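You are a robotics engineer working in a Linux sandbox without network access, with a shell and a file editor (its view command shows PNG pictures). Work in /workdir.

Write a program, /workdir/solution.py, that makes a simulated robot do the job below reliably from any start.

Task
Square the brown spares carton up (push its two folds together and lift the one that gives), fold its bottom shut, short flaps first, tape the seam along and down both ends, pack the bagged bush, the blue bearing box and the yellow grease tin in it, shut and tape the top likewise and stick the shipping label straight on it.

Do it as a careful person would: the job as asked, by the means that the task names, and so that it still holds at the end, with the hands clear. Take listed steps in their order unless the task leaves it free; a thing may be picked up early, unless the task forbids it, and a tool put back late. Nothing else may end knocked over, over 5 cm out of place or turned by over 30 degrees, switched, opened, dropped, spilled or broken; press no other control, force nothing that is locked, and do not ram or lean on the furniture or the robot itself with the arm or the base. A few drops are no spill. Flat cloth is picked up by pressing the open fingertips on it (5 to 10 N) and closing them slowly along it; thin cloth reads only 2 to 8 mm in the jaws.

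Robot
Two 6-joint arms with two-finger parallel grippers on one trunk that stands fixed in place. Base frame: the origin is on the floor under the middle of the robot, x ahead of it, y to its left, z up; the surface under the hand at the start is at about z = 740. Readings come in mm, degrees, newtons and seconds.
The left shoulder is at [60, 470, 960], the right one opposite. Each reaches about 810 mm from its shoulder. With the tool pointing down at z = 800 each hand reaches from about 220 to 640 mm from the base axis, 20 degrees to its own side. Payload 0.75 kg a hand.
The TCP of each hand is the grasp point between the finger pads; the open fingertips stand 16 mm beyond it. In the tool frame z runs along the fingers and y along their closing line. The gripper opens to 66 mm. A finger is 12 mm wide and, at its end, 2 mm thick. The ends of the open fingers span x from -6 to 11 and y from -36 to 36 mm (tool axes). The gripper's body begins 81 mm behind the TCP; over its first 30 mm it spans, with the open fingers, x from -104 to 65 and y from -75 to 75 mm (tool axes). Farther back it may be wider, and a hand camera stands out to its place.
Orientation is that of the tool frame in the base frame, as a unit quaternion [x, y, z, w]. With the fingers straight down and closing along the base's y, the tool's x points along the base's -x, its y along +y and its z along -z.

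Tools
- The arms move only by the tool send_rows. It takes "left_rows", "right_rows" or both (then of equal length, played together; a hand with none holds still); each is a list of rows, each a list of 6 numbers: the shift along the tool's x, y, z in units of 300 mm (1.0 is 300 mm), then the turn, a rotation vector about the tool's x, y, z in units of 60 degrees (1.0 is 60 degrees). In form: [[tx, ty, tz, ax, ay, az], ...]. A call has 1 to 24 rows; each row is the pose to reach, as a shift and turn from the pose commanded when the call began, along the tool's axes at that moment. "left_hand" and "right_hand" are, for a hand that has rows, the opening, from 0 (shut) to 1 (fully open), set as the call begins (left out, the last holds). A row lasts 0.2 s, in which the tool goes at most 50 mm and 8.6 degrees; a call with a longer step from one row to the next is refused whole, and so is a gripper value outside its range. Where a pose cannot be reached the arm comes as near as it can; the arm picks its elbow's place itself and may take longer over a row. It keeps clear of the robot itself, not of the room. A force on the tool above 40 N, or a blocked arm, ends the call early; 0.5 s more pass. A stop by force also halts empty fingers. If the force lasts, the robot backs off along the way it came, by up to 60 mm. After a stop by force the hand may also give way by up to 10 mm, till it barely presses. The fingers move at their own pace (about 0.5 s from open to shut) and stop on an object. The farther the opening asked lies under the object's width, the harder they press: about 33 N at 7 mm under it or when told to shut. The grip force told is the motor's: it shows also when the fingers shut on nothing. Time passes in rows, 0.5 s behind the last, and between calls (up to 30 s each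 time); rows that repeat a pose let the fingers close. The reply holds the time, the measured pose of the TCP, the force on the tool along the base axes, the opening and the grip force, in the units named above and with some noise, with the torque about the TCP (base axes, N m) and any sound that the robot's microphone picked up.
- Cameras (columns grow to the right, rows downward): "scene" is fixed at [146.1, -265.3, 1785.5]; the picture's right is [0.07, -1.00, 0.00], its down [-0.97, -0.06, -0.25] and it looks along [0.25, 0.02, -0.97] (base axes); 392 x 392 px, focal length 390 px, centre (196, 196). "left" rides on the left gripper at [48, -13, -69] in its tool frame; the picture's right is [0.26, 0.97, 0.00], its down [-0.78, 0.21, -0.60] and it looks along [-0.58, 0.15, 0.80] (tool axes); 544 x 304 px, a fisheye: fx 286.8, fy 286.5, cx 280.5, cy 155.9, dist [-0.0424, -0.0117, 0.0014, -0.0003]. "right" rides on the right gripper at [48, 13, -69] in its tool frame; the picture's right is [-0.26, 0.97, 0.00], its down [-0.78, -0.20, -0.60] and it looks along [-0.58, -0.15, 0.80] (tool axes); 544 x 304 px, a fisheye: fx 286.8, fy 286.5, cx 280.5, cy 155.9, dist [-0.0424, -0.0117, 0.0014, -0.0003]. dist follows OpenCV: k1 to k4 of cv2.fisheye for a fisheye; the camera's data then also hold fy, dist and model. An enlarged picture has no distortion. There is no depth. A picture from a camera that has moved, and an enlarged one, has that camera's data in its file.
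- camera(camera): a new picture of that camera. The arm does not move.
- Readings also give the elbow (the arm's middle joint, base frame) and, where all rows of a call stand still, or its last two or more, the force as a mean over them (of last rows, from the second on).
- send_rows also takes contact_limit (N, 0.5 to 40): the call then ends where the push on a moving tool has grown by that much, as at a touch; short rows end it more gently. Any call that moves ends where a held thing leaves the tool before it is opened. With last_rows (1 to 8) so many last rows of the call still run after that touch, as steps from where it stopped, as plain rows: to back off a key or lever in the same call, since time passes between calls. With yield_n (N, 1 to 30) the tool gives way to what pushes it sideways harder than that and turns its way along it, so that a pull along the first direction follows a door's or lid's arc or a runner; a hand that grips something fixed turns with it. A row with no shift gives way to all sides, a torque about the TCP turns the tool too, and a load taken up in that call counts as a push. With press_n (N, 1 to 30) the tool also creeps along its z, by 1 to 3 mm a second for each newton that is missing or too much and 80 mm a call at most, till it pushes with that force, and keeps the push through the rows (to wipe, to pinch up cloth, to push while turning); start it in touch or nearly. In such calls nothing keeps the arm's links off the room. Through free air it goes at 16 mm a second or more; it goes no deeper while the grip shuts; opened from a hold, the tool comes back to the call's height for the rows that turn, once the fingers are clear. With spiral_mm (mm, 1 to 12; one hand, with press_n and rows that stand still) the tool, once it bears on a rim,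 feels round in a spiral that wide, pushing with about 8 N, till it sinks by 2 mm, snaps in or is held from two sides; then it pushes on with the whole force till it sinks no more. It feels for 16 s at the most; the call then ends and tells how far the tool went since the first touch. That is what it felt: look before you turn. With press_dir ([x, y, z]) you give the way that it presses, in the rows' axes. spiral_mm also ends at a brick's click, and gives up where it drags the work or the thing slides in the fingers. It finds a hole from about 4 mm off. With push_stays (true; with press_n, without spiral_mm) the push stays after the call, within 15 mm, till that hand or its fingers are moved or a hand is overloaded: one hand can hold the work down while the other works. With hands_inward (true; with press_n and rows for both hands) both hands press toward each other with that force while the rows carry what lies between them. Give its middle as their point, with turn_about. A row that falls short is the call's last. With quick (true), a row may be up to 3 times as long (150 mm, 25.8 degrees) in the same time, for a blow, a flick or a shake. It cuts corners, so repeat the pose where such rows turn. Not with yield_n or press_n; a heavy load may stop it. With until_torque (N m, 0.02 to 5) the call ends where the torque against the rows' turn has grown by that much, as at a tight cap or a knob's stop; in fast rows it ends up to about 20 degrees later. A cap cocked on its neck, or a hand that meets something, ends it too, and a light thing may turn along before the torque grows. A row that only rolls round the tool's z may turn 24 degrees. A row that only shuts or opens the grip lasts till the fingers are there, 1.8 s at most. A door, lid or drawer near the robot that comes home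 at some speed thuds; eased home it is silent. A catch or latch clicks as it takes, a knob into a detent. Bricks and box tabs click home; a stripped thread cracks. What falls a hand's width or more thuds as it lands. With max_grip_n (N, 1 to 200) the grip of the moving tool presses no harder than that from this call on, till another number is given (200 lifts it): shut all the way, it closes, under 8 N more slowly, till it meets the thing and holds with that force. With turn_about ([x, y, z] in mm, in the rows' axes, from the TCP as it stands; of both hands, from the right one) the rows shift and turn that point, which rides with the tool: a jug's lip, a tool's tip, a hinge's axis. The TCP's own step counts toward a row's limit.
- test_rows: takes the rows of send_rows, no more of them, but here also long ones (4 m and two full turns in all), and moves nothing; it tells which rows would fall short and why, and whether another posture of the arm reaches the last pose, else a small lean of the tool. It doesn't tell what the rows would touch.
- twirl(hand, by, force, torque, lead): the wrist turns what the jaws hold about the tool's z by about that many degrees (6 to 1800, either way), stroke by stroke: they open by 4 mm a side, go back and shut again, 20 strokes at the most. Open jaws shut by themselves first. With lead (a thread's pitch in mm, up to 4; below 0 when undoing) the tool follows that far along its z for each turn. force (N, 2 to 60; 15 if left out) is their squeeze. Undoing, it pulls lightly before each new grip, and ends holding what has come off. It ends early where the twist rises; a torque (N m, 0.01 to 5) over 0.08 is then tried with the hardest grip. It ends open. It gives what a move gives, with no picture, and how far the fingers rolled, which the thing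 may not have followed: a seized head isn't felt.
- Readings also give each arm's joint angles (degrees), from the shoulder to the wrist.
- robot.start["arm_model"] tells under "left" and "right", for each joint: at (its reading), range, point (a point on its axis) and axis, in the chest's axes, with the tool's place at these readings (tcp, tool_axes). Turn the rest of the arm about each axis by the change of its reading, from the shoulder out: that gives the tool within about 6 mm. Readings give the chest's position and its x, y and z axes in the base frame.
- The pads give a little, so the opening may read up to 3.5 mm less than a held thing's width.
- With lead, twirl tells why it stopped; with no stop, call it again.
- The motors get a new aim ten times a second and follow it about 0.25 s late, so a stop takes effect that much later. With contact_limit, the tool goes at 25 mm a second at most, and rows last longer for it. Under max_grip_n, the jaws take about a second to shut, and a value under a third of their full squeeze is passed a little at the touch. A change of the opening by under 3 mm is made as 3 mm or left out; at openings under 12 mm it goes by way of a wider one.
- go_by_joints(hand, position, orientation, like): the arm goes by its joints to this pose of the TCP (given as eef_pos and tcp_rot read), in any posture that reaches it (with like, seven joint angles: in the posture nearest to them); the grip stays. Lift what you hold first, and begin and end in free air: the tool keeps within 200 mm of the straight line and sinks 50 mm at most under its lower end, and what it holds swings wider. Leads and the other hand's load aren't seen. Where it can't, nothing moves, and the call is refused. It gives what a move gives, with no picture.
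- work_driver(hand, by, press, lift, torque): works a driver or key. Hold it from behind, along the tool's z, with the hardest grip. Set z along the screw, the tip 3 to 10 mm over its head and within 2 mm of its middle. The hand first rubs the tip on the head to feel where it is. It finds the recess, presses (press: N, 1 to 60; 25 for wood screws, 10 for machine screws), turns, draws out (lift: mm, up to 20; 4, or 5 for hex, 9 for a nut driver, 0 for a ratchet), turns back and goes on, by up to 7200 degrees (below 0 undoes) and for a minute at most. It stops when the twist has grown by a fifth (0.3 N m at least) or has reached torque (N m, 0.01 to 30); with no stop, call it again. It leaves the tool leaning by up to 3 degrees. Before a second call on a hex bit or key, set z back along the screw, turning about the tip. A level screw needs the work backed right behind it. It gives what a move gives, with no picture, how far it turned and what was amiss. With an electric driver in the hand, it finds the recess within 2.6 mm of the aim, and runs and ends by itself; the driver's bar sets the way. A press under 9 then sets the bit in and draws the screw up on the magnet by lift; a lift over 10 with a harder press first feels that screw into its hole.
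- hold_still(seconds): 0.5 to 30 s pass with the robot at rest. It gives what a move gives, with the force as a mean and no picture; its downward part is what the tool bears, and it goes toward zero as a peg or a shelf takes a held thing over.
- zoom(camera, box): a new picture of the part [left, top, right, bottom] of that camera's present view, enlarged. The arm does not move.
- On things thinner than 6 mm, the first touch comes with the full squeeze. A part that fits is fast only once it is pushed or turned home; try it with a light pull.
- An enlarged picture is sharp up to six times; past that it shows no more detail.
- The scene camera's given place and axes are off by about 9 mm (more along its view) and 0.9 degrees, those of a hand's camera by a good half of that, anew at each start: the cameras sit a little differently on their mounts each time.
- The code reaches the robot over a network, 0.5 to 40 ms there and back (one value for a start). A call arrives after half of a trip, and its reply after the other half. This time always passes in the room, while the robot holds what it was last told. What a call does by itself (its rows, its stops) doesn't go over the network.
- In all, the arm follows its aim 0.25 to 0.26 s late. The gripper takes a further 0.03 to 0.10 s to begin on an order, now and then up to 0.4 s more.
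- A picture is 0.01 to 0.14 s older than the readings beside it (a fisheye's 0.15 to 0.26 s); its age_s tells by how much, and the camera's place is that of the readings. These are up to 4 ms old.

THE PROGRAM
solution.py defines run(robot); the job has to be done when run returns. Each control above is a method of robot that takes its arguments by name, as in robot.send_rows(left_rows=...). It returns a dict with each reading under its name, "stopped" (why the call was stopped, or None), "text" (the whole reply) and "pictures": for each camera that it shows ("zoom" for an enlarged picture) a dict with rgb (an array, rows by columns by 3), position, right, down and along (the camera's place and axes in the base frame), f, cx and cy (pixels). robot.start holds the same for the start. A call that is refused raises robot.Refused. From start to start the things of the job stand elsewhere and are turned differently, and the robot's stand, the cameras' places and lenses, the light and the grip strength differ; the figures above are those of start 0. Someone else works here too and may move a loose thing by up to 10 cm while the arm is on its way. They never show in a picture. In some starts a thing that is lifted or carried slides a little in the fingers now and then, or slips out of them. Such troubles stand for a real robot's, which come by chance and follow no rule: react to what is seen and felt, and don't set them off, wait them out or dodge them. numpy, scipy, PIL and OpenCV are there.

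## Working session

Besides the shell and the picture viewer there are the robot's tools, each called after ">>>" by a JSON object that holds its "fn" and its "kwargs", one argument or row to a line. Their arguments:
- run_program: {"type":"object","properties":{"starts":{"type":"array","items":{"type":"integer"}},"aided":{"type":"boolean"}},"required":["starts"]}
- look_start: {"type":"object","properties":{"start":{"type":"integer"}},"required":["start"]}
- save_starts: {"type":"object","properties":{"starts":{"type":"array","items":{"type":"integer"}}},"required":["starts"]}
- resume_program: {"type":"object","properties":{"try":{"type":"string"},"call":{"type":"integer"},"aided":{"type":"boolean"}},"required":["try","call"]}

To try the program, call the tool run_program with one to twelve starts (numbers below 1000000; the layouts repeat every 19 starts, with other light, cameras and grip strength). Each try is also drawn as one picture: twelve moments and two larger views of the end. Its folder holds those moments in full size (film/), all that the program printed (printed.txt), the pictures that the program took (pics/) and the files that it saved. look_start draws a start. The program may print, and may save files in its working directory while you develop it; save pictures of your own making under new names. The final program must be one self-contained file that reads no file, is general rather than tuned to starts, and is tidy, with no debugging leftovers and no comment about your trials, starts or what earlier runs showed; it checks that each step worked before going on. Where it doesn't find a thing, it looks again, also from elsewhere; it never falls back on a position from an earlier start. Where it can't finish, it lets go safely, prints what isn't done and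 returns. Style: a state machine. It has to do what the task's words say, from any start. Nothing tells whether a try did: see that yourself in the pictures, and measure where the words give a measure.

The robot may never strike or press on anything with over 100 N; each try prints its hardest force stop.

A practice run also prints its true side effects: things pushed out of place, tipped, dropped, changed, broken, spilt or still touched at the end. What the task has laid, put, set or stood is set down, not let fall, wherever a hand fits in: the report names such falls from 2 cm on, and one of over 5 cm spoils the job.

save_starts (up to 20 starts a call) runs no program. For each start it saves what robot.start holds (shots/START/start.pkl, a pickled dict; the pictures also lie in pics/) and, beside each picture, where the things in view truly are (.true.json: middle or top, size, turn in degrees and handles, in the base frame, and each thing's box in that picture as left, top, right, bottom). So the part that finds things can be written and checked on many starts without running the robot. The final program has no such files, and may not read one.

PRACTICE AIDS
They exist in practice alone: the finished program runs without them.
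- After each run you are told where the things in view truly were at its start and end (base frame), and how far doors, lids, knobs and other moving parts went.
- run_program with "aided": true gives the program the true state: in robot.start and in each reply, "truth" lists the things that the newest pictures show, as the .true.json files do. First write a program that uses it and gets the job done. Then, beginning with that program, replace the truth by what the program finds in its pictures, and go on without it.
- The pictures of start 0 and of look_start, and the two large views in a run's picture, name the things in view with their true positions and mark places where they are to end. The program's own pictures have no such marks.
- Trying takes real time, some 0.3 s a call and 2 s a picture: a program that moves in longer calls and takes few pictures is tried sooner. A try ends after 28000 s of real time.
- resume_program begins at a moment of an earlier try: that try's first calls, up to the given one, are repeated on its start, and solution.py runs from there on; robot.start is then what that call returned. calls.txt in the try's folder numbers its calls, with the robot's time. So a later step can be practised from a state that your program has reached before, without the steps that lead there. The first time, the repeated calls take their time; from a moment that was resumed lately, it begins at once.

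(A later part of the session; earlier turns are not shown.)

```bash
cd /workdir && cat dev/p9_job.py
```

```text
# ---------------------------------------------------------------- the job

LOOKOUTS = [V(x, y, TABLE) for x, y in ((350, 170), (380, -620), (520, 120), (330, -60), (500, -380), (300, -780), (300, 300))]
FROM_ABOVE = [V(0, 0, -1), V(0.4, 0, -1), V(0.3, 0.5, -1), V(0.3, -0.5, -1)]
STEPS = ['square the carton', 'shut and tape its bottom', *(f'pack the {name}' for name in ITEMS), 'shut and tape its top', 'stick the label on']
TRIES, VISITS = 4, 16  # the most troubles in a state, and the most times that it is entered


class Job:
    """The state machine: each state looks, acts, checks and returns the next state."""

    def __init__(self, robot):
        self.rig = Rig(robot)
        self.calibrated = False
        self.done, self.troubles, self.troubled = set(), Counter(), False
        self.table = self.label = self.gun = None
        self.leaflet, self.feeder, self.items = [], [], {}
        self.place, self.angle, self.plan = None, FLAT, None  # the lying carton, and where it is to be squared
        self.stance, self.work = None, None  # the standing carton, and where it should stand
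        self.top, self.folds = 2 * OPEN_END - FLAP + CARD, np.zeros(4)  # its upper end: height when shut, flaps' angles
        self.gun_home = None  # where the gun lay before it was first touched
        self.stroke = None  # while the gun is in the hand: where it was taken, its transit and its first lean
        self.held = None  # hand, name and way back of a thing to pack
        self.label_hold = None
        self.strips = 0

    # ------------------------------------------------------------ what stands where

    @property
    def upper_end(self):
        return 'bottom' if self.top > 150 else 'top'

    def blocks(self, *without):
        """The obstacles on the table besides the carton."""
        things = {name: [item_block(name, pose)] for name, pose in self.items.items()}
        things.update(leaflet=self.leaflet, feeder=self.feeder, gun=[] if self.gun is None else gun_blocks(self.gun))
        return [part for name, parts in things.items() if name not in without for part in parts]

    def carton(self):
        if self.stance is not None:
            return [carton_block(self.stance, self.top + (FLAP if min(self.folds) < 80 else 0))]
        return [] if self.place is None else [tube_block(self.place, self.angle)]

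    def park(self, hands=HANDS):
        for hand in hands:
            travel(self.rig, hand, parked(self.rig.arm[hand]), self.blocks() + self.carton())

    def views(self, near, size, hands):
        """Pictures of a place and then of the whole table, from ever more standpoints."""
        if near is not None:
            yield self.rig.look(near, size)
        yield self.rig.see('scene')
        for point in [near] * (near is not None) + LOOKOUTS:
            hand = min(hands, key=lambda hand: norm(point - SHOULDER[hand]))
            with suppress(Trouble):
                yield look_from(self.rig, hand, point, FROM_ABOVE, 380, self.blocks() + self.carton())

    def seek(self, what, find, near=None, size=400, hands=HANDS):
        """What find() makes out in the first picture that shows it."""
        for view in self.views(near, size, hands):
            found = find(view)
            if found is not None:
                return found
        raise Trouble(f'the {what} is not to be seen')

    def locate_flat(self):
        self.park()
        self.place = self.seek('flat carton', flat_carton)
        self.place = self.seek('flat carton', flat_carton, lying(*self.place, FLAT)[:3, 3], 620)

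    def locate_tube(self, angles):
        self.park()
        found = self.seek('carton', lambda view: find_tube(view, self.place, angles), lying(*self.place, 60)[:3, 3], 620)
        self.place, self.angle = found[:3], found[3]
        say('TUBE', found); tr(self.rig)  # DEV

    def locate_carton(self):
        self.park()
        self.stance = self.seek('carton', lambda view: find_stance(view, self.stance, self.top, self.folds),
                                self.stance[:3, 3] + Z * self.top * 0.7, 520)
        check_stance(self)  # DEV

    def locate_item(self, name):
        near = self.items[name][:3, 3] if name in self.items else None
        self.items[name] = self.seek(name, lambda view: find_item(view, name, self.table), near)
        check_item(self, name)  # DEV

    def locate_label(self):
        rough = self.seek('label', lambda view: find_label(view, level(500, 0, TABLE + FEEDER_HEIGHT), 600, 900))
        self.label = self.seek('label', lambda view: find_label(view, rough, 240, 240), rough[:3, 3], 260)
        self.feeder = [block(self.label @ shift(26, 0, -FEEDER_HEIGHT / 2), 118, 120, FEEDER_HEIGHT)]

    def locate_gun(self):
        """Find the gun, and look at it again from close above."""
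        def find(view):
            return find_gun(view, self.table)

        if self.gun is None:
            self.gun = self.seek('tape gun', find, hands=['right'])
        found = find(look_from(self.rig, 'right', apply(self.gun, V(-30, -10, 0)), FROM_ABOVE, 330, self.blocks() + self.carton()))
        if found is None:
            self.gun = None
            raise Trouble('the tape gun is not where it was')
        self.gun = found
        check_gun(self)  # DEV

    def free_spots(self, name, sweep):
        """Places on the table for a thing that both hands reach, clear of the sweep and of all else; the best first."""
        blocks, spots = [TRUNK, *self.blocks(name), *self.carton()], []
        for spot in grid(level(380, 100), 320, 400, 16).reshape(-1, 3):
            room = min(gap(np.r_[spot + 20 * Z, 36][None], blocks), norm((sweep - spot)[:, :2], axis=1).min() - 30)
            if room > 15 and inside(self.table, spot) > 36 and norm(spot - self.items[name][:3, 3]) > 25:
                spots.append((norm(spot[:2] - V(320, 40)) + 4 * max(0, 45 - room), *spot[:2]))
        return [level(x, y, TABLE, 15) for _, x, y in sorted(spots)]

    def plan_packing(self, name, source):
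        stance = self.work if self.stance is None else self.stance
        berth = stance @ shift(z=FLOOR) @ BERTHS[name]
        plan = plan_carry(self.rig.arm['right'], name, source, berth, self.blocks(name) + open_carton(stance, 2 * SHUT_END + FLAP - CARD))
        return plan and (berth, plan)

    def carry(self, hand, name, target, plan):
        """Take a thing from its place to the target, if a close look shows it where it is expected."""
        rig, source, ((pick, above), (put, over)) = self.rig, self.items[name], plan
        blocks = self.blocks() + self.carton()
        travel(rig, hand, above, blocks)
        rig.grip({hand: 66}, 2)
        if not in_carton(source):
            seen = find_item(rig.see(hand), name, self.table, source)
            expect(seen is not None, f'the {name} is not where it was')
            self.items[name] = seen = level(*seen[:2, 3], TABLE, heading(source) + (name == BOX) * wrap(heading(seen) - heading(source), 90))
            check_item(self, name)  # DEV
            expect(norm(seen[:2, 3] - source[:2, 3]) < 25, f'the {name} has been moved')
            source = seen
        way = item_way(hand, name, source, pick, True)
        self.held = hand, name, way
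        grasp_item(rig, hand, name, way)
        travel(rig, hand, over, self.blocks(name) + self.carton())
        release_item(rig, hand, name, item_way(hand, name, target, put, False))
        self.held, self.items[name] = None, target

    def set_aside(self, name, sweep):
        """Move a thing to a free spot; if there is one, to one from which the right hand can pack it."""
        source, spots = self.items[name], self.free_spots(name, sweep)
        for spot in itertools.chain((spot for spot in spots[:60:3] if self.plan_packing(name, spot)), spots[:90:9]):
            for hand in sorted(HANDS, key=lambda hand: norm(source[:3, 3] - SHOULDER[hand])):
                plan = plan_carry(self.rig.arm[hand], name, source, spot, self.blocks(name) + self.carton())
                if plan:
                    say('ASIDE', name, hand, source[:2, 3], spot[:2, 3])  # DEV
                    return self.carry(hand, name, spot, plan)
        raise Trouble(f'the {name} cannot be moved')

    def plan_taping(self, gun, stance):
        return plan_gun(self.rig.arm['right'], gun, stance, self.top, self.blocks('gun', *ITEMS))

    def move_gun(self, goal):
        say('NUDGE', self.gun[:2, 3], round(heading(self.gun)), '->', goal[:2, 3], round(heading(goal)))  # DEV
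        self.gun_home = self.gun if self.gun_home is None else self.gun_home
        shift_gun(self.rig, self.gun, goal, self.blocks('gun') + self.carton())
        self.gun = goal

    def set_gun_handy(self, stance, sweep):
        places = handy_gun_places(self.gun, self.table, self.blocks('gun') + self.carton(), sweep)
        goal = next((T for T in places[:6] if self.plan_taping(T, stance)), None)
        expect(goal is not None, 'there is no way to lead the tape gun over the carton')
        self.move_gun(goal)

    # ------------------------------------------------------------ states: getting ready

    def survey(self):
        self.park()
        views = [self.rig.see(camera) for camera in ('scene', *HANDS)]
        self.table = find_table(views)
        self.locate_label()
        self.leaflet = leaflet_blocks(find_leaflet(views[0], self.label))
        self.locate_flat()
        if not self.calibrated:
            return self.calibrate
        self.gun = find_gun(views[2], self.table)
        self.locate_gun()
        for name in ITEMS:
            self.locate_item(name)
        return self.make_room

    def calibrate(self):
        calibrate(self.rig, self.place, self.blocks())
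        self.calibrated = True
        return self.survey

    def make_room(self):
        """Move the gun, the things to pack and the flat carton until there is room to open the carton."""
        self.locate_flat()
        self.work = plan_stance(self.rig, self.table, self.blocks(*ITEMS))
        loose = [(50, gun_blocks(self.gun))] + [(12, [item_block(*item)]) for item in self.items.items()]
        goal, _ = self.plan = plan_squaring(self.rig, self.place, self.table, self.blocks('gun', *ITEMS), loose)
        sweep = np.vstack([squaring_sweep(*self.plan), drag_sweep(self.place, goal), np.pad(work_room(self.work), ((0, 0), (0, 1)))])
        if gap(squaring_sweep(*self.plan), gun_blocks(self.gun)) < ELBOW_ROOM or not self.plan_taping(self.gun, self.work):
            self.locate_gun()
            self.set_gun_handy(self.work, sweep)
            return self.make_room
        for name, pose in self.items.items():
            if gap(sweep, [item_block(name, pose)]) < ELBOW_ROOM:
                self.locate_item(name)
                self.set_aside(name, sweep[sweep[:, 2] < TABLE + 70, :3])
                return self.make_room
        if np.array_equal(goal, self.place):
            return self.square
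        drag_flat(self.rig, self.place, goal, self.blocks())
        before = self.place
        self.locate_flat()
        expect(norm(self.place - goal) < norm(before - goal) - 2, 'the flat carton does not follow the hand')
        return self.make_room

    # ------------------------------------------------------------ states: the carton

    def square(self):
        if self.angle == FLAT and self.troubles['square'] == 0:
            slide = self.plan[1]
        else:
            self.locate_tube((FLAT, 45, 85))
            if self.angle < 15:
                self.angle = FLAT
            slide = next((s for s in (0, 45, 90, 135) if gap(squaring_sweep(self.place, s), self.blocks()) > 6), 0)
        if self.angle < 72:
            self.place, self.angle = square_carton(self.rig, self.place, self.angle, slide, self.blocks()), 85
            self.locate_tube((85, 50))
        expect(72 < self.angle < 108, 'the carton springs back from square')
        self.done.add('square the carton')
        return self.stand_up

    def stand_up(self):
        """Stand the carton on its top flaps."""
        if self.troubles['stand_up']:
            self.locate_tube((85,))
        middle = lying(*self.place, self.angle)[:3, 3]
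        turn_carton(self.rig, level(*middle[:2], TABLE, self.place[2]), self.work, *STANDING_UP, self.blocks())
        self.stance = self.work
        return self.fold_shorts

    def fold_shorts(self):
        if self.astray():
            return self.fold_shorts
        fold_short_flaps(self.rig, self.stance, self.top, self.blocks())
        self.folds = V(42, 0, 42, 0)
        return self.crease_shorts

    def crease_shorts(self):
        for flap, side in ((0, 1), (2, -1)):
            if self.folds[flap] < 90:
                if self.astray():
                    return self.crease_shorts
                crease_short_flap(self.rig, self.stance, self.top, side, self.blocks())
                self.folds[flap] = 95
        return self.ready_gun

    def astray(self):
        """Look at the carton, and set it back on its place if it has wandered; tells whether it had. After a trouble, less will do."""
        self.locate_carton()
        off, (far, askew), self.troubled = local(self.work, self.stance), (15, 5) if self.troubled else (45, 15), False
        if norm(off[:2]) < far and abs(off[5] - 3) < askew:
            return False
        below, above = OPEN_END if self.upper_end == 'bottom' else SHUT_END, OPEN_END if min(self.folds) < 80 else SHUT_END
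        say('ASTRAY', off)  # DEV
        turn_carton(self.rig, self.stance, self.work, (BACK, below, above), 0, (0, 20), self.blocks())
        self.stance = self.work
        return True

    def ready_gun(self):
        """Before the left hand is tied up, see that carton and gun lie so that the right hand can tape."""
        if self.astray():
            return self.ready_gun
        self.locate_gun()
        if self.plan_taping(self.gun, self.stance):
            return self.fold_longs
        self.set_gun_handy(self.stance, work_room(self.stance))
        return self.ready_gun

    def fold_longs(self):
        self.locate_carton()
        fold_long_flaps(self.rig, self.stance, self.top, self.blocks())
        self.folds[:] = 90
        return self.take_gun

    # ------------------------------------------------------------ states: the tape

    def take_gun(self):
        """The left hand holds the flaps down meanwhile."""
        rig = self.rig
        self.locate_gun()
        plan = self.plan_taping(self.gun, self.stance)
        expect(plan, 'the tape gun does not lie handy')
        lean, via, above = plan
        travel(rig, 'right', above, self.blocks() + self.carton())
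        self.gun_home = self.gun if self.gun_home is None else self.gun_home
        way = gun_transit(self.gun, stroke_way(self.stance, self.top, lean)[0], *via)
        grasp_gun(rig, self.gun)
        self.stroke, self.gun = (self.gun, way, lean), None
        rig.move({'right': way}, step=25, swing=5.5, push={'right': gun_push(way[-1] @ inv(GRIP), GRIP)})
        return self.tape

    def tape(self):
        rig = self.rig
        rig.stay(['right'], 1)
        seen = gun_in_hand(rig.see('right'), rig.pose('right'), GRIP)
        expect(seen is not None and HANDLE[0] < rig.width('right') < HANDLE[1], 'the tape gun has slipped in the jaws')
        say('   gun in hand: roller', apply(GRIP @ inv(seen), ROLLER) - ROLLER); inhand(rig, seen)  # DEV
        self.strips += 1
        Stroke(rig, self.stance, self.top, seen).run(self.stroke[2])
        return self.return_gun

    def return_gun(self):
        rig, (place, way, _) = self.rig, self.stroke
        rig.move({'right': way[::-1]}, step=25, swing=5.5, push={'right': gun_push(place, GRIP)})
        release_gun(rig, place)
        self.gun, self.stroke = place, None
        self.let_go('left')
        return self.check_tape

    def restore_gun(self):
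        """See that the gun lies where it lay at first."""
        self.locate_gun()
        off = local(self.gun_home, self.gun)
        if norm(off[:2]) < 25 and abs(off[5]) < 12:
            return self.take_label
        self.move_gun(self.gun_home)
        return self.restore_gun

    def check_tape(self):
        self.locate_carton()
        view = self.rig.look(self.stance[:3, 3] + Z * self.top, 330)
        keep(view, 'seam%d' % self.rig.robot.n)  # DEV
        shares = [taped(view, self.stance @ shift(z=self.top) @ turn(z=90), 2 * END - 12)]
        for hand, side in SIDE.items():
            wall = self.stance @ facing((0, side * END, self.top - 25), side * Y, X)
            directions = [self.stance[:3, :3] @ V(x, -side, -0.7) for x in (0, 0.35, -0.35, 0.7)]
            view = look_from(self.rig, hand, wall[:3, 3], directions, 230, self.blocks() + self.carton())
            keep(view, 'wall%d' % self.rig.robot.n)  # DEV
            shares.append(taped(view, wall, 40))
        say('TAPE', V(*shares) * 100)  # DEV
        if shares[0] < 0.5:
            expect(self.strips < 3, 'the tape does not hold')
            return self.ready_gun
        self.done.add(f'shut and tape its {self.upper_end}')
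        self.strips = 0
        return self.turn_over if self.upper_end == 'bottom' else self.restore_gun

    def turn_over(self):
        if self.astray():
            return self.turn_over
        turn_carton(self.rig, self.stance, self.work, *TURNING_OVER, self.blocks())
        self.stance, self.top, self.folds = self.work, 2 * SHUT_END, np.zeros(4)
        return self.pack

    # ------------------------------------------------------------ states: the contents

    def pack(self):
        """Pack the next thing that the right hand reaches, or else bring one within its reach."""
        left = [name for name in ITEMS if f'pack the {name}' not in self.done]
        if not left:
            return self.fold_shorts
        if self.astray():
            return self.pack
        name = next((name for name in left if self.plan_packing(name, self.items[name])), left[0])
        self.locate_item(name)
        plan = self.plan_packing(name, self.items[name])
        if not plan:
            self.set_aside(name, work_room(self.stance))
            return self.pack
        self.carry('right', name, *plan)
        keep(self.rig.see('right'), 'in%d' % self.rig.robot.n); self.park(); pic(self.rig, 'packed%d' % self.rig.robot.n, plan[0][:3, 3], 300); check_item(self, name)  # DEV
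        self.done.add(f'pack the {name}')
        return self.pack

    # ------------------------------------------------------------ states: the label

    def label_spot(self, across):
        return self.stance @ shift(across, 0, self.top) @ turn(z=-90)

    def take_label(self):
        rig, arm = self.rig, self.rig.arm['left']
        if self.astray():
            return self.take_label
        self.locate_label()
        blocks = self.blocks('feeder') + self.carton()

        def make(flip, aside, pitch, across):
            return peeling_way(self.label, flip, aside, pitch) + laying_way(self.label_spot(across), flip, aside)[:2]

        options = itertools.product((1, -1), (0, -12, -24, -36), (25, 37, 49), (42, -42))
        (flip, aside, pitch, across), q = choose(arm, make, options, blocks, 28, lambda flip, aside, pitch, across: pitch - 25 - 2 * aside)
        way, self.label_hold = make(flip, aside, pitch, across), (flip, aside, across)
        travel(rig, 'left', q, blocks + self.feeder)
        rig.move({'left': way[1]}, step=20, grip={'left': 28})
        rig.settle(['left'])
        rig.move({'left': way[2]}, step=8)
        rig.grip({'left': 0}, 5)
        rig.move({'left': way[3]}, step=6)
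        rig.move({'left': way[4]}, step=10)
        rig.move({'left': way[5:7]}, step=25)
        return self.stick_label

    def stick_label(self):
        rig, (*hold, across) = self.rig, self.label_hold
        spot = self.label_spot(across)
        rig.settle(['left'])
        pic(rig, 'label', spot[:3, 3] + 80 * Z, 300); keep(rig.see('left'), 'label_l'); check_label(self, spot)  # DEV
        way = laying_way(spot, *hold)

        def make(*dabbing):
            return [dab_at(spot, x, z, *dabbing) for x, z in ((130, 90), (40, 30), (40, 0), (-50, 0))]

        dabbing, q = choose(rig.arm['right'], make, itertools.product((15, 30), (1, -1)), self.blocks(), 50)
        travel(rig, 'right', q, self.blocks() + self.carton())
        rig.grip({'right': 50}, 2)
        rig.move({'left': way[1:4]}, step=7)
        for x in (40, 15):
            dab(rig, spot, x, *dabbing)
        rig.move({'left': way[4]}, step=2, grip={'left': 14})
        rig.move({'left': way[5]}, step=5)
        rig.move({'left': way[6]}, step=20)
        self.label_hold = None
        for x in (-8, -30, -50):
            dab(rig, spot, x, *dabbing)
        rig.move({'right': shift(z=20) @ rig.aim('right')}, step=8, push={'right': NO_PUSH})
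        withdraw(rig, 'right')
        return self.check_label

    def check_label(self):
        self.locate_carton()
        lid = self.stance @ shift(z=self.top)
        label = self.seek('label', lambda view: find_label(view, lid @ turn(z=90), 280, 210), lid[:3, 3], 330)
        off = local(lid, label)
        say('LABEL', off); pic(self.rig, 'end', lid[:3, 3], 330); check_label(self, lid)  # DEV
        expect(abs(wrap(off[5], 90)) < 6, 'the label is askew')
        self.park()
        self.done.add('stick the label on')
        return None

    # ------------------------------------------------------------ troubles

    def let_go(self, hand):
        """Take a hand off whatever it presses or holds."""
        rig, arm = self.rig, self.rig.arm[hand]
        if arm.push.any():
            with suppress(Trouble):
                rig.move({hand: shift(z=-20 * np.sign(arm.push[2])) @ arm.aim}, step=10, push={hand: NO_PUSH})
        if rig.reading[hand + '_grasp_force'] > 5:
            with suppress(Trouble):
                rig.grip({hand: rig.width(hand) + 12})
        arm.load = NO_LOAD
        if arm.pose[2, 3] < TABLE + 300:
            withdraw(rig, hand)

    def put_down(self):
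        """Lay what a hand still carries back where it was taken."""
        rig = self.rig
        if self.stroke and rig.width('right') > 10:
            place, way, _ = self.stroke
            nearest = int(np.argmin([norm(local(rig.aim('right'), T)) for T in way]))
            rig.move({'right': [shift(z=40) @ rig.aim('right')] + way[nearest::-1]}, step=15, swing=5, push={'right': gun_push(place, GRIP)})
            release_gun(rig, place)
        if self.held and rig.width(self.held[0]) > 25 and len(rig.arm[self.held[0]].load):
            hand, name, way = self.held
            withdraw(rig, hand, 100)
            travel(rig, hand, choose(rig.arm[hand], lambda: way, [()], [])[1], self.blocks(name) + self.carton())
            release_item(rig, hand, name, way)

    def recover(self, state, trouble):
        """Let go safely after a trouble; returns the state to go on from, or None."""
        print(f'{state.__name__}: {trouble}')
        self.troubles[state.__name__] += 1
        self.troubled = True
        with suppress(Trouble):
            self.put_down()
        self.stroke = self.held = None
        for hand in HANDS[::-1]:
            self.let_go(hand)
            with suppress(Trouble):
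                self.park([hand])
        if self.troubles[state.__name__] >= TRIES:
            return self.take_label if state == self.restore_gun else None
        return {self.fold_longs: self.ready_gun, self.take_gun: self.ready_gun, self.tape: self.check_tape,
                self.return_gun: self.check_tape, self.stick_label: self.check_label}.get(state, state)


def run(robot):
    job = Job(robot)
    state, visits = job.survey, Counter()
    while state and visits[state] < VISITS:
        visits[state] += 1
        try:
            state = state()
        except Trouble as trouble:
            state = job.recover(state, trouble)
    left = [step for step in STEPS if step not in job.done]
    print('Not done: ' + '; '.join(left) if left else 'Done.')
```

```bash
cd /workdir && cat dev/p1_geo.py dev/p2_arm.py
```

```text
import itertools
from collections import Counter
from contextlib import suppress
from functools import cached_property

import cv2
import numpy as np
from numpy.linalg import inv, norm
from scipy import ndimage
from scipy.optimize import least_squares
from scipy.spatial.transform import Rotation

# ---------------------------------------------------------------- geometry (mm, degrees, 4x4 poses)

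HANDS = ('left', 'right')
TABLE = 740.0


def V(*a):
    return np.array(a, float)


X, Y, Z = np.eye(3)


def unit(v):
    return np.asarray(v, float) / norm(v)


def sin(a):
    return np.sin(np.radians(a))


def cos(a):
    return np.cos(np.radians(a))


def wrap(a, period=360):
    return (a + period / 2) % period - period / 2


def bearing(v):
    return np.degrees(np.arctan2(v[1], v[0]))


def shift(x=0.0, y=0.0, z=0.0):
    T = np.eye(4)
    T[:3, 3] = x, y, z
    return T


def turn(x=0.0, y=0.0, z=0.0):
    T = np.eye(4)
    T[:3, :3] = cv2.Rodrigues(np.radians(V(x, y, z)))[0]
    return T


def small(v):
    return shift(*v[:3]) @ turn(*v[3:6])


def rotvec(R):
    return np.degrees(Rotation.from_matrix(R[:3, :3]).as_rotvec())


def local(A, B):
    """Shift and turn from pose A to pose B along A's axes."""
    D = inv(A) @ B
    return np.r_[D[:3, 3], rotvec(D)]


def apply(T, points):
    return np.asarray(points, float) @ T[:3, :3].T + T[:3, 3]


def facing(point, z, y):
    """Pose at the point with this z axis and its y axis as near to y as can be."""
    T = shift(*point)
    z = unit(z)
    x = unit(np.cross(y, z))
    T[:3, :3] = np.column_stack([x, np.cross(z, x), z])
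    return T


def level(x, y, z=TABLE, yaw=0.0):
    return shift(x, y, z) @ turn(z=yaw)


def heading(T):
    return bearing(T[:2, 0])


DOWN = turn(y=180)


# ---------------------------------------------------------------- arms

SHOULDER = {'left': V(60, 470, 960), 'right': V(60, -470, 960)}
SIGN = {'left': -1, 'right': 1}
UPPER, ELBOW_OFFSET, FORE, WRIST = 305.9, 11.23, 300.0, 199.7
LIMITS = V([-175, 175], [-104, 70], [2, 178], [-175, 175], [-105, 126], [-175, 175])
FRICTION = V(0.08, 0.74, 0.42, 0.16, 0.2, 0.16)  # degrees by which a joint trails its command
STIFFNESS = V(84, 280, 230, 60, 96, 12)  # N m per radian
NO_PUSH, NO_LOAD = np.zeros(3), np.zeros((0, 4))


class Trouble(Exception):
    """A step did not work out."""


def expect(condition, trouble):
    if not condition:
        raise Trouble(trouble)


def links(hand, q):
    """Poses of the shoulder, the elbow, the forearm's end, the wrist and the TCP."""
    s = SIGN[hand]
    shoulder = shift(*SHOULDER[hand]) @ turn(z=s * q[0])
    elbow = shoulder @ turn(y=q[1] + ELBOW_OFFSET) @ shift(z=UPPER) @ turn(y=q[2] - ELBOW_OFFSET)
    fore = elbow @ shift(z=FORE) @ turn(z=s * q[3])
    wrist = fore @ turn(y=q[4])
    return shoulder, elbow, fore, wrist, wrist @ turn(z=s * q[5]) @ shift(z=WRIST)


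def forward(hand, q):
    return links(hand, q)[-1]


def inverse(hand, T):
    """Both elbow-up joint solutions for a TCP pose; none where it is out of reach."""
    s = SIGN[hand]
    w = T[:3, 3] - T[:3, 2] * WRIST - SHOULDER[hand]
    d = norm(w)
    if not 30 < d < UPPER + FORE - 0.5:
        return []
    azimuth, polar = bearing(w), bearing([w[2], norm(w[:2])])
    q2 = polar - np.degrees(np.arccos((UPPER ** 2 + d * d - FORE ** 2) / (2 * UPPER * d))) - ELBOW_OFFSET
    pitch = polar + np.degrees(np.arccos((FORE ** 2 + d * d - UPPER ** 2) / (2 * FORE * d)))
    M = (turn(z=azimuth) @ turn(y=pitch)).T @ T
    q4, q5, q6 = bearing(M[:2, 2]), np.degrees(np.arccos(np.clip(M[2, 2], -1, 1))), bearing([-M[2, 0], M[2, 1]])
    q = V(s * azimuth, q2, pitch - q2, s * q4, q5, s * q6)
    return [q, twin(q)]


def twin(q):
    """The other posture of the wrist that gives the same pose."""
    return V(*q[:3], wrap(q[3] + 180), -q[4], wrap(q[5] + 180))


def margin(q):
    return np.minimum(q - LIMITS[:, 0], LIMITS[:, 1] - q).min()


def jacobian(hand, q):
    """TCP motion (m, rad; base axes) for each joint's motion (rad)."""
    shoulder, elbow, fore, wrist, tool = links(hand, q)
    s = SIGN[hand]
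    axes = np.array([s * Z, shoulder[:3, 1], elbow[:3, 1], s * fore[:3, 2], fore[:3, 1], s * tool[:3, 2]])
    pivots = np.array([T[:3, 3] for T in (shoulder, shoulder, elbow, fore, fore, fore)])
    return np.hstack([np.cross(axes, tool[:3, 3] - pivots) / 1000, axes]).T


def sag(q):
    """Degrees by which the joints sink under the arm's own weight."""
    upper, fore, tool = sin(q[1] + ELBOW_OFFSET), sin(q[1] + q[2]), forward('right', np.r_[0, q[1:]])[0, 2]
    return V(0, 1.1 * upper + 0.42 * fore + 0.4 * tool, 0.38 * fore + 0.35 * tool, 0, 0, 0)


class Arm:
    """One arm: its calibration, where it is, where it should be and what it was told."""

    def __init__(self, hand):
        self.hand = hand
        self.offset = np.zeros(6)  # true minus read joint angles
        self.base = np.zeros(3)  # true minus given place of the shoulder
        self.mount = np.zeros(6)  # true against given place of the camera
        self.read = self.goal = self.sent = None
        self.way = np.zeros(6)  # side of the friction on which each joint lies
        self.trim = np.zeros(6)
        self.push = np.zeros(6)  # force and torque that the tool should exert
        self.load = NO_LOAD  # balls that fill what the hand carries, in the tool's frame

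    @property
    def pose(self):
        return shift(*self.base) @ forward(self.hand, self.read + self.offset)

    @property
    def aim(self):
        return shift(*self.base) @ forward(self.hand, self.goal + self.offset)

    def solve(self, T, near=None, room=1.5):
        found = [q - self.offset for q in inverse(self.hand, shift(*-self.base) @ T)]
        if near is not None:
            found.sort(key=lambda q: np.abs(q - near).sum())
        return found[0] if found and margin(found[0]) > room else None

    def command(self, q, push):
        """The joint command that brings the soft arm to q while it exerts this push."""
        self.way = np.clip(self.way + 2 * (q - self.goal), -1, 1)
        self.goal, self.push = q, push
        bend = np.degrees(jacobian(self.hand, q).T @ push / STIFFNESS)
        sent = q - sag(q) + self.way * FRICTION + self.trim + bend
        return np.clip(sent, LIMITS[:, 0] + 0.3, LIMITS[:, 1] - 0.3)

    def rest(self):
        """After a stop the robot takes the measured pose as its command."""
        self.goal, self.sent = self.read.copy(), self.read.copy()
        self.way, self.trim, self.push = np.zeros((3, 6))


class Rig:
    """The robot, moved and read in calibrated poses."""

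    def __init__(self, robot):
        self.robot = robot
        self.reading = {}
        self.arm = {hand: Arm(hand) for hand in HANDS}
        self.scene_mount = np.zeros(6)
        self.scene_given = robot.start['pictures']['scene']
        self.balance = {camera: tint(data['rgb']) for camera, data in robot.start['pictures'].items()}
        self.note(robot.start)
        self.rest()

    def rest(self):
        for arm in self.arm.values():
            arm.rest()

    def note(self, reply):
        self.reading.update({k: v for k, v in reply.items() if k.startswith(HANDS)})
        for hand, arm in self.arm.items():
            arm.read = np.delete(V(*self.reading[hand + '_joint angles']), 2)
            if arm.sent is not None and abs(wrap(arm.read[3] - arm.sent[3])) > 90:
                arm.goal, arm.sent = twin(arm.goal), twin(arm.sent)
        return reply

    def order(self, control, commands, **arguments):
        """Call a control that brings the arms to these joint commands."""
        try:
            reply = getattr(self.robot, control)(**arguments)
        except self.robot.Refused as refusal:
            for hand in commands:
                self.arm[hand].goal = self.arm[hand].read
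            raise Trouble(f'the robot refused a move: {refusal}')
        for hand, q in commands.items():
            self.arm[hand].sent = q
        if self.note(reply)['stopped']:
            self.rest()
            raise Trouble(reply['stopped'])

    def pose(self, hand):
        return self.arm[hand].pose

    def aim(self, hand):
        return self.arm[hand].aim

    def force(self, hand):
        return V(*self.reading[hand + '_force'])

    def width(self, hand):
        return self.reading[hand + '_grip_width']

    def move(self, ways, step=40, swing=7, **options):
        """Go straight through each hand's poses."""
        ways = {hand: list(np.reshape(way, (-1, 4, 4))) for hand, way in ways.items()}
        count = max(map(len, ways.values()))
        ways = {hand: [self.aim(hand)] + way + way[-1:] * (count - len(way)) for hand, way in ways.items()}
        paths = {hand: [self.arm[hand].goal] for hand in ways}
        for i in range(count):
            legs = {hand: local(way[i], way[i + 1]) for hand, way in ways.items()}
            rows = int(max(max(norm(leg[:3]) / step, norm(leg[3:]) / swing) for leg in legs.values())) + 1
            for hand, leg in legs.items():
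                for j in range(1, rows + 1):
                    T = ways[hand][i] @ small(leg * j / rows)
                    q = self.arm[hand].solve(T, paths[hand][-1])
                    expect(q is not None, f'the {hand} hand cannot reach {T[:3, 3].round()}')
                    paths[hand].append(q)
        self.play({hand: path[1:] for hand, path in paths.items()}, **options)

    def play(self, paths, push=None, grip=None, **options):
        """Play joint paths; the pushes change evenly on the way, the grips at its start."""
        count = len(next(iter(paths.values())))
        joints = {}
        for hand, path in paths.items():
            arm = self.arm[hand]
            end = np.r_[push[hand], 0, 0, 0][:6] if hand in (push or {}) else arm.push
            pushes = np.linspace(arm.push, end, count + 1)[1:]
            joints[hand] = [arm.sent] + [arm.command(q, w) for q, w in zip(path, pushes)]
        rows = []
        for i in range(count):
            legs = [local(forward(hand, q[i]), forward(hand, q[i + 1])) for hand, q in joints.items()]
            jolt = max(np.abs(q[i + 1] - q[i]).max() for q in joints.values())
            parts = int(max(jolt / 13, *(max(norm(leg[:3]) / 47, norm(leg[3:]) / 8.2) for leg in legs))) + 1
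            rows += [{hand: q[i] + (q[i + 1] - q[i]) * (j + 1) / parts for hand, q in joints.items()}
                     for j in range(parts)]
        options.update({hand + '_hand': float(np.clip(mm / 66, 0, 1)) for hand, mm in (grip or {}).items()})
        for first in range(0, len(rows), 24):
            part = rows[first:first + 24]
            for hand in paths:
                start = forward(hand, self.arm[hand].sent)
                options[hand + '_rows'] = [(local(start, forward(hand, row[hand])) / np.repeat([300, 60], 3)).tolist()
                                           for row in part]
            self.order('send_rows', part[-1], **options)

    def stay(self, hands, rows=3, **options):
        self.play({hand: [self.arm[hand].goal] * rows for hand in hands}, **options)

    def settle(self, hands, within=1.5, tries=2):
        """Take up what the soft joints still lack."""
        for _ in range(tries):
            late = [hand for hand in hands if norm(local(self.pose(hand), self.aim(hand))[:3]) > within]
            if not late:
                break
            for arm in (self.arm[hand] for hand in late):
                lack = arm.goal - arm.read
                arm.way = np.where(np.abs(lack) > 0.15, np.sign(lack), arm.way)
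                arm.trim = np.clip(arm.trim + 0.8 * lack, -3, 3)
            self.stay(late, 2)

    def grip(self, openings, rows=4, **options):
        self.stay(openings, rows, grip=openings, **options)

    def jump(self, hand, q):
        """Go to these joint readings through free air."""
        arm = self.arm[hand]
        arm.trim = np.zeros(6)
        sent = arm.command(q, np.zeros(6))
        told = forward(hand, sent)
        self.order('go_by_joints', {hand: sent}, hand=hand, position=told[:3, 3].tolist(), like=np.insert(sent, 2, 0).tolist(),
                   orientation=Rotation.from_matrix(told[:3, :3]).as_quat().tolist())

    def picture(self, camera, data):
        view = View(data, self.balance[camera])
        if camera == 'scene':
            seat = View(self.scene_given).pose
            view.pose = seat @ small(self.scene_mount) @ inv(seat) @ view.pose
        else:
            arm = self.arm[camera]
            view.on_tool = inv(forward(camera, arm.read)) @ view.pose
            view.joints = arm.read
            view.pose = arm.pose @ remount(view.on_tool, arm.mount)
        return view

    def see(self, camera):
        return self.picture(camera, self.note(self.robot.camera(camera=camera))['pictures'][camera])

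    def look(self, point, size):
        """An enlarged scene picture of about this many mm round a point."""
        whole = self.picture('scene', self.scene_given)
        half = min(size / 2 * whole.f[0] / norm(point - whole.pose[:3, 3]), whole.centre.min() - 1)
        u = np.clip(whole.project(point), half, 2 * whole.centre - half)
        reply = self.robot.zoom(camera='scene', box=np.r_[u - half, u + half].tolist())
        return self.picture('scene', reply['pictures']['zoom'])
```

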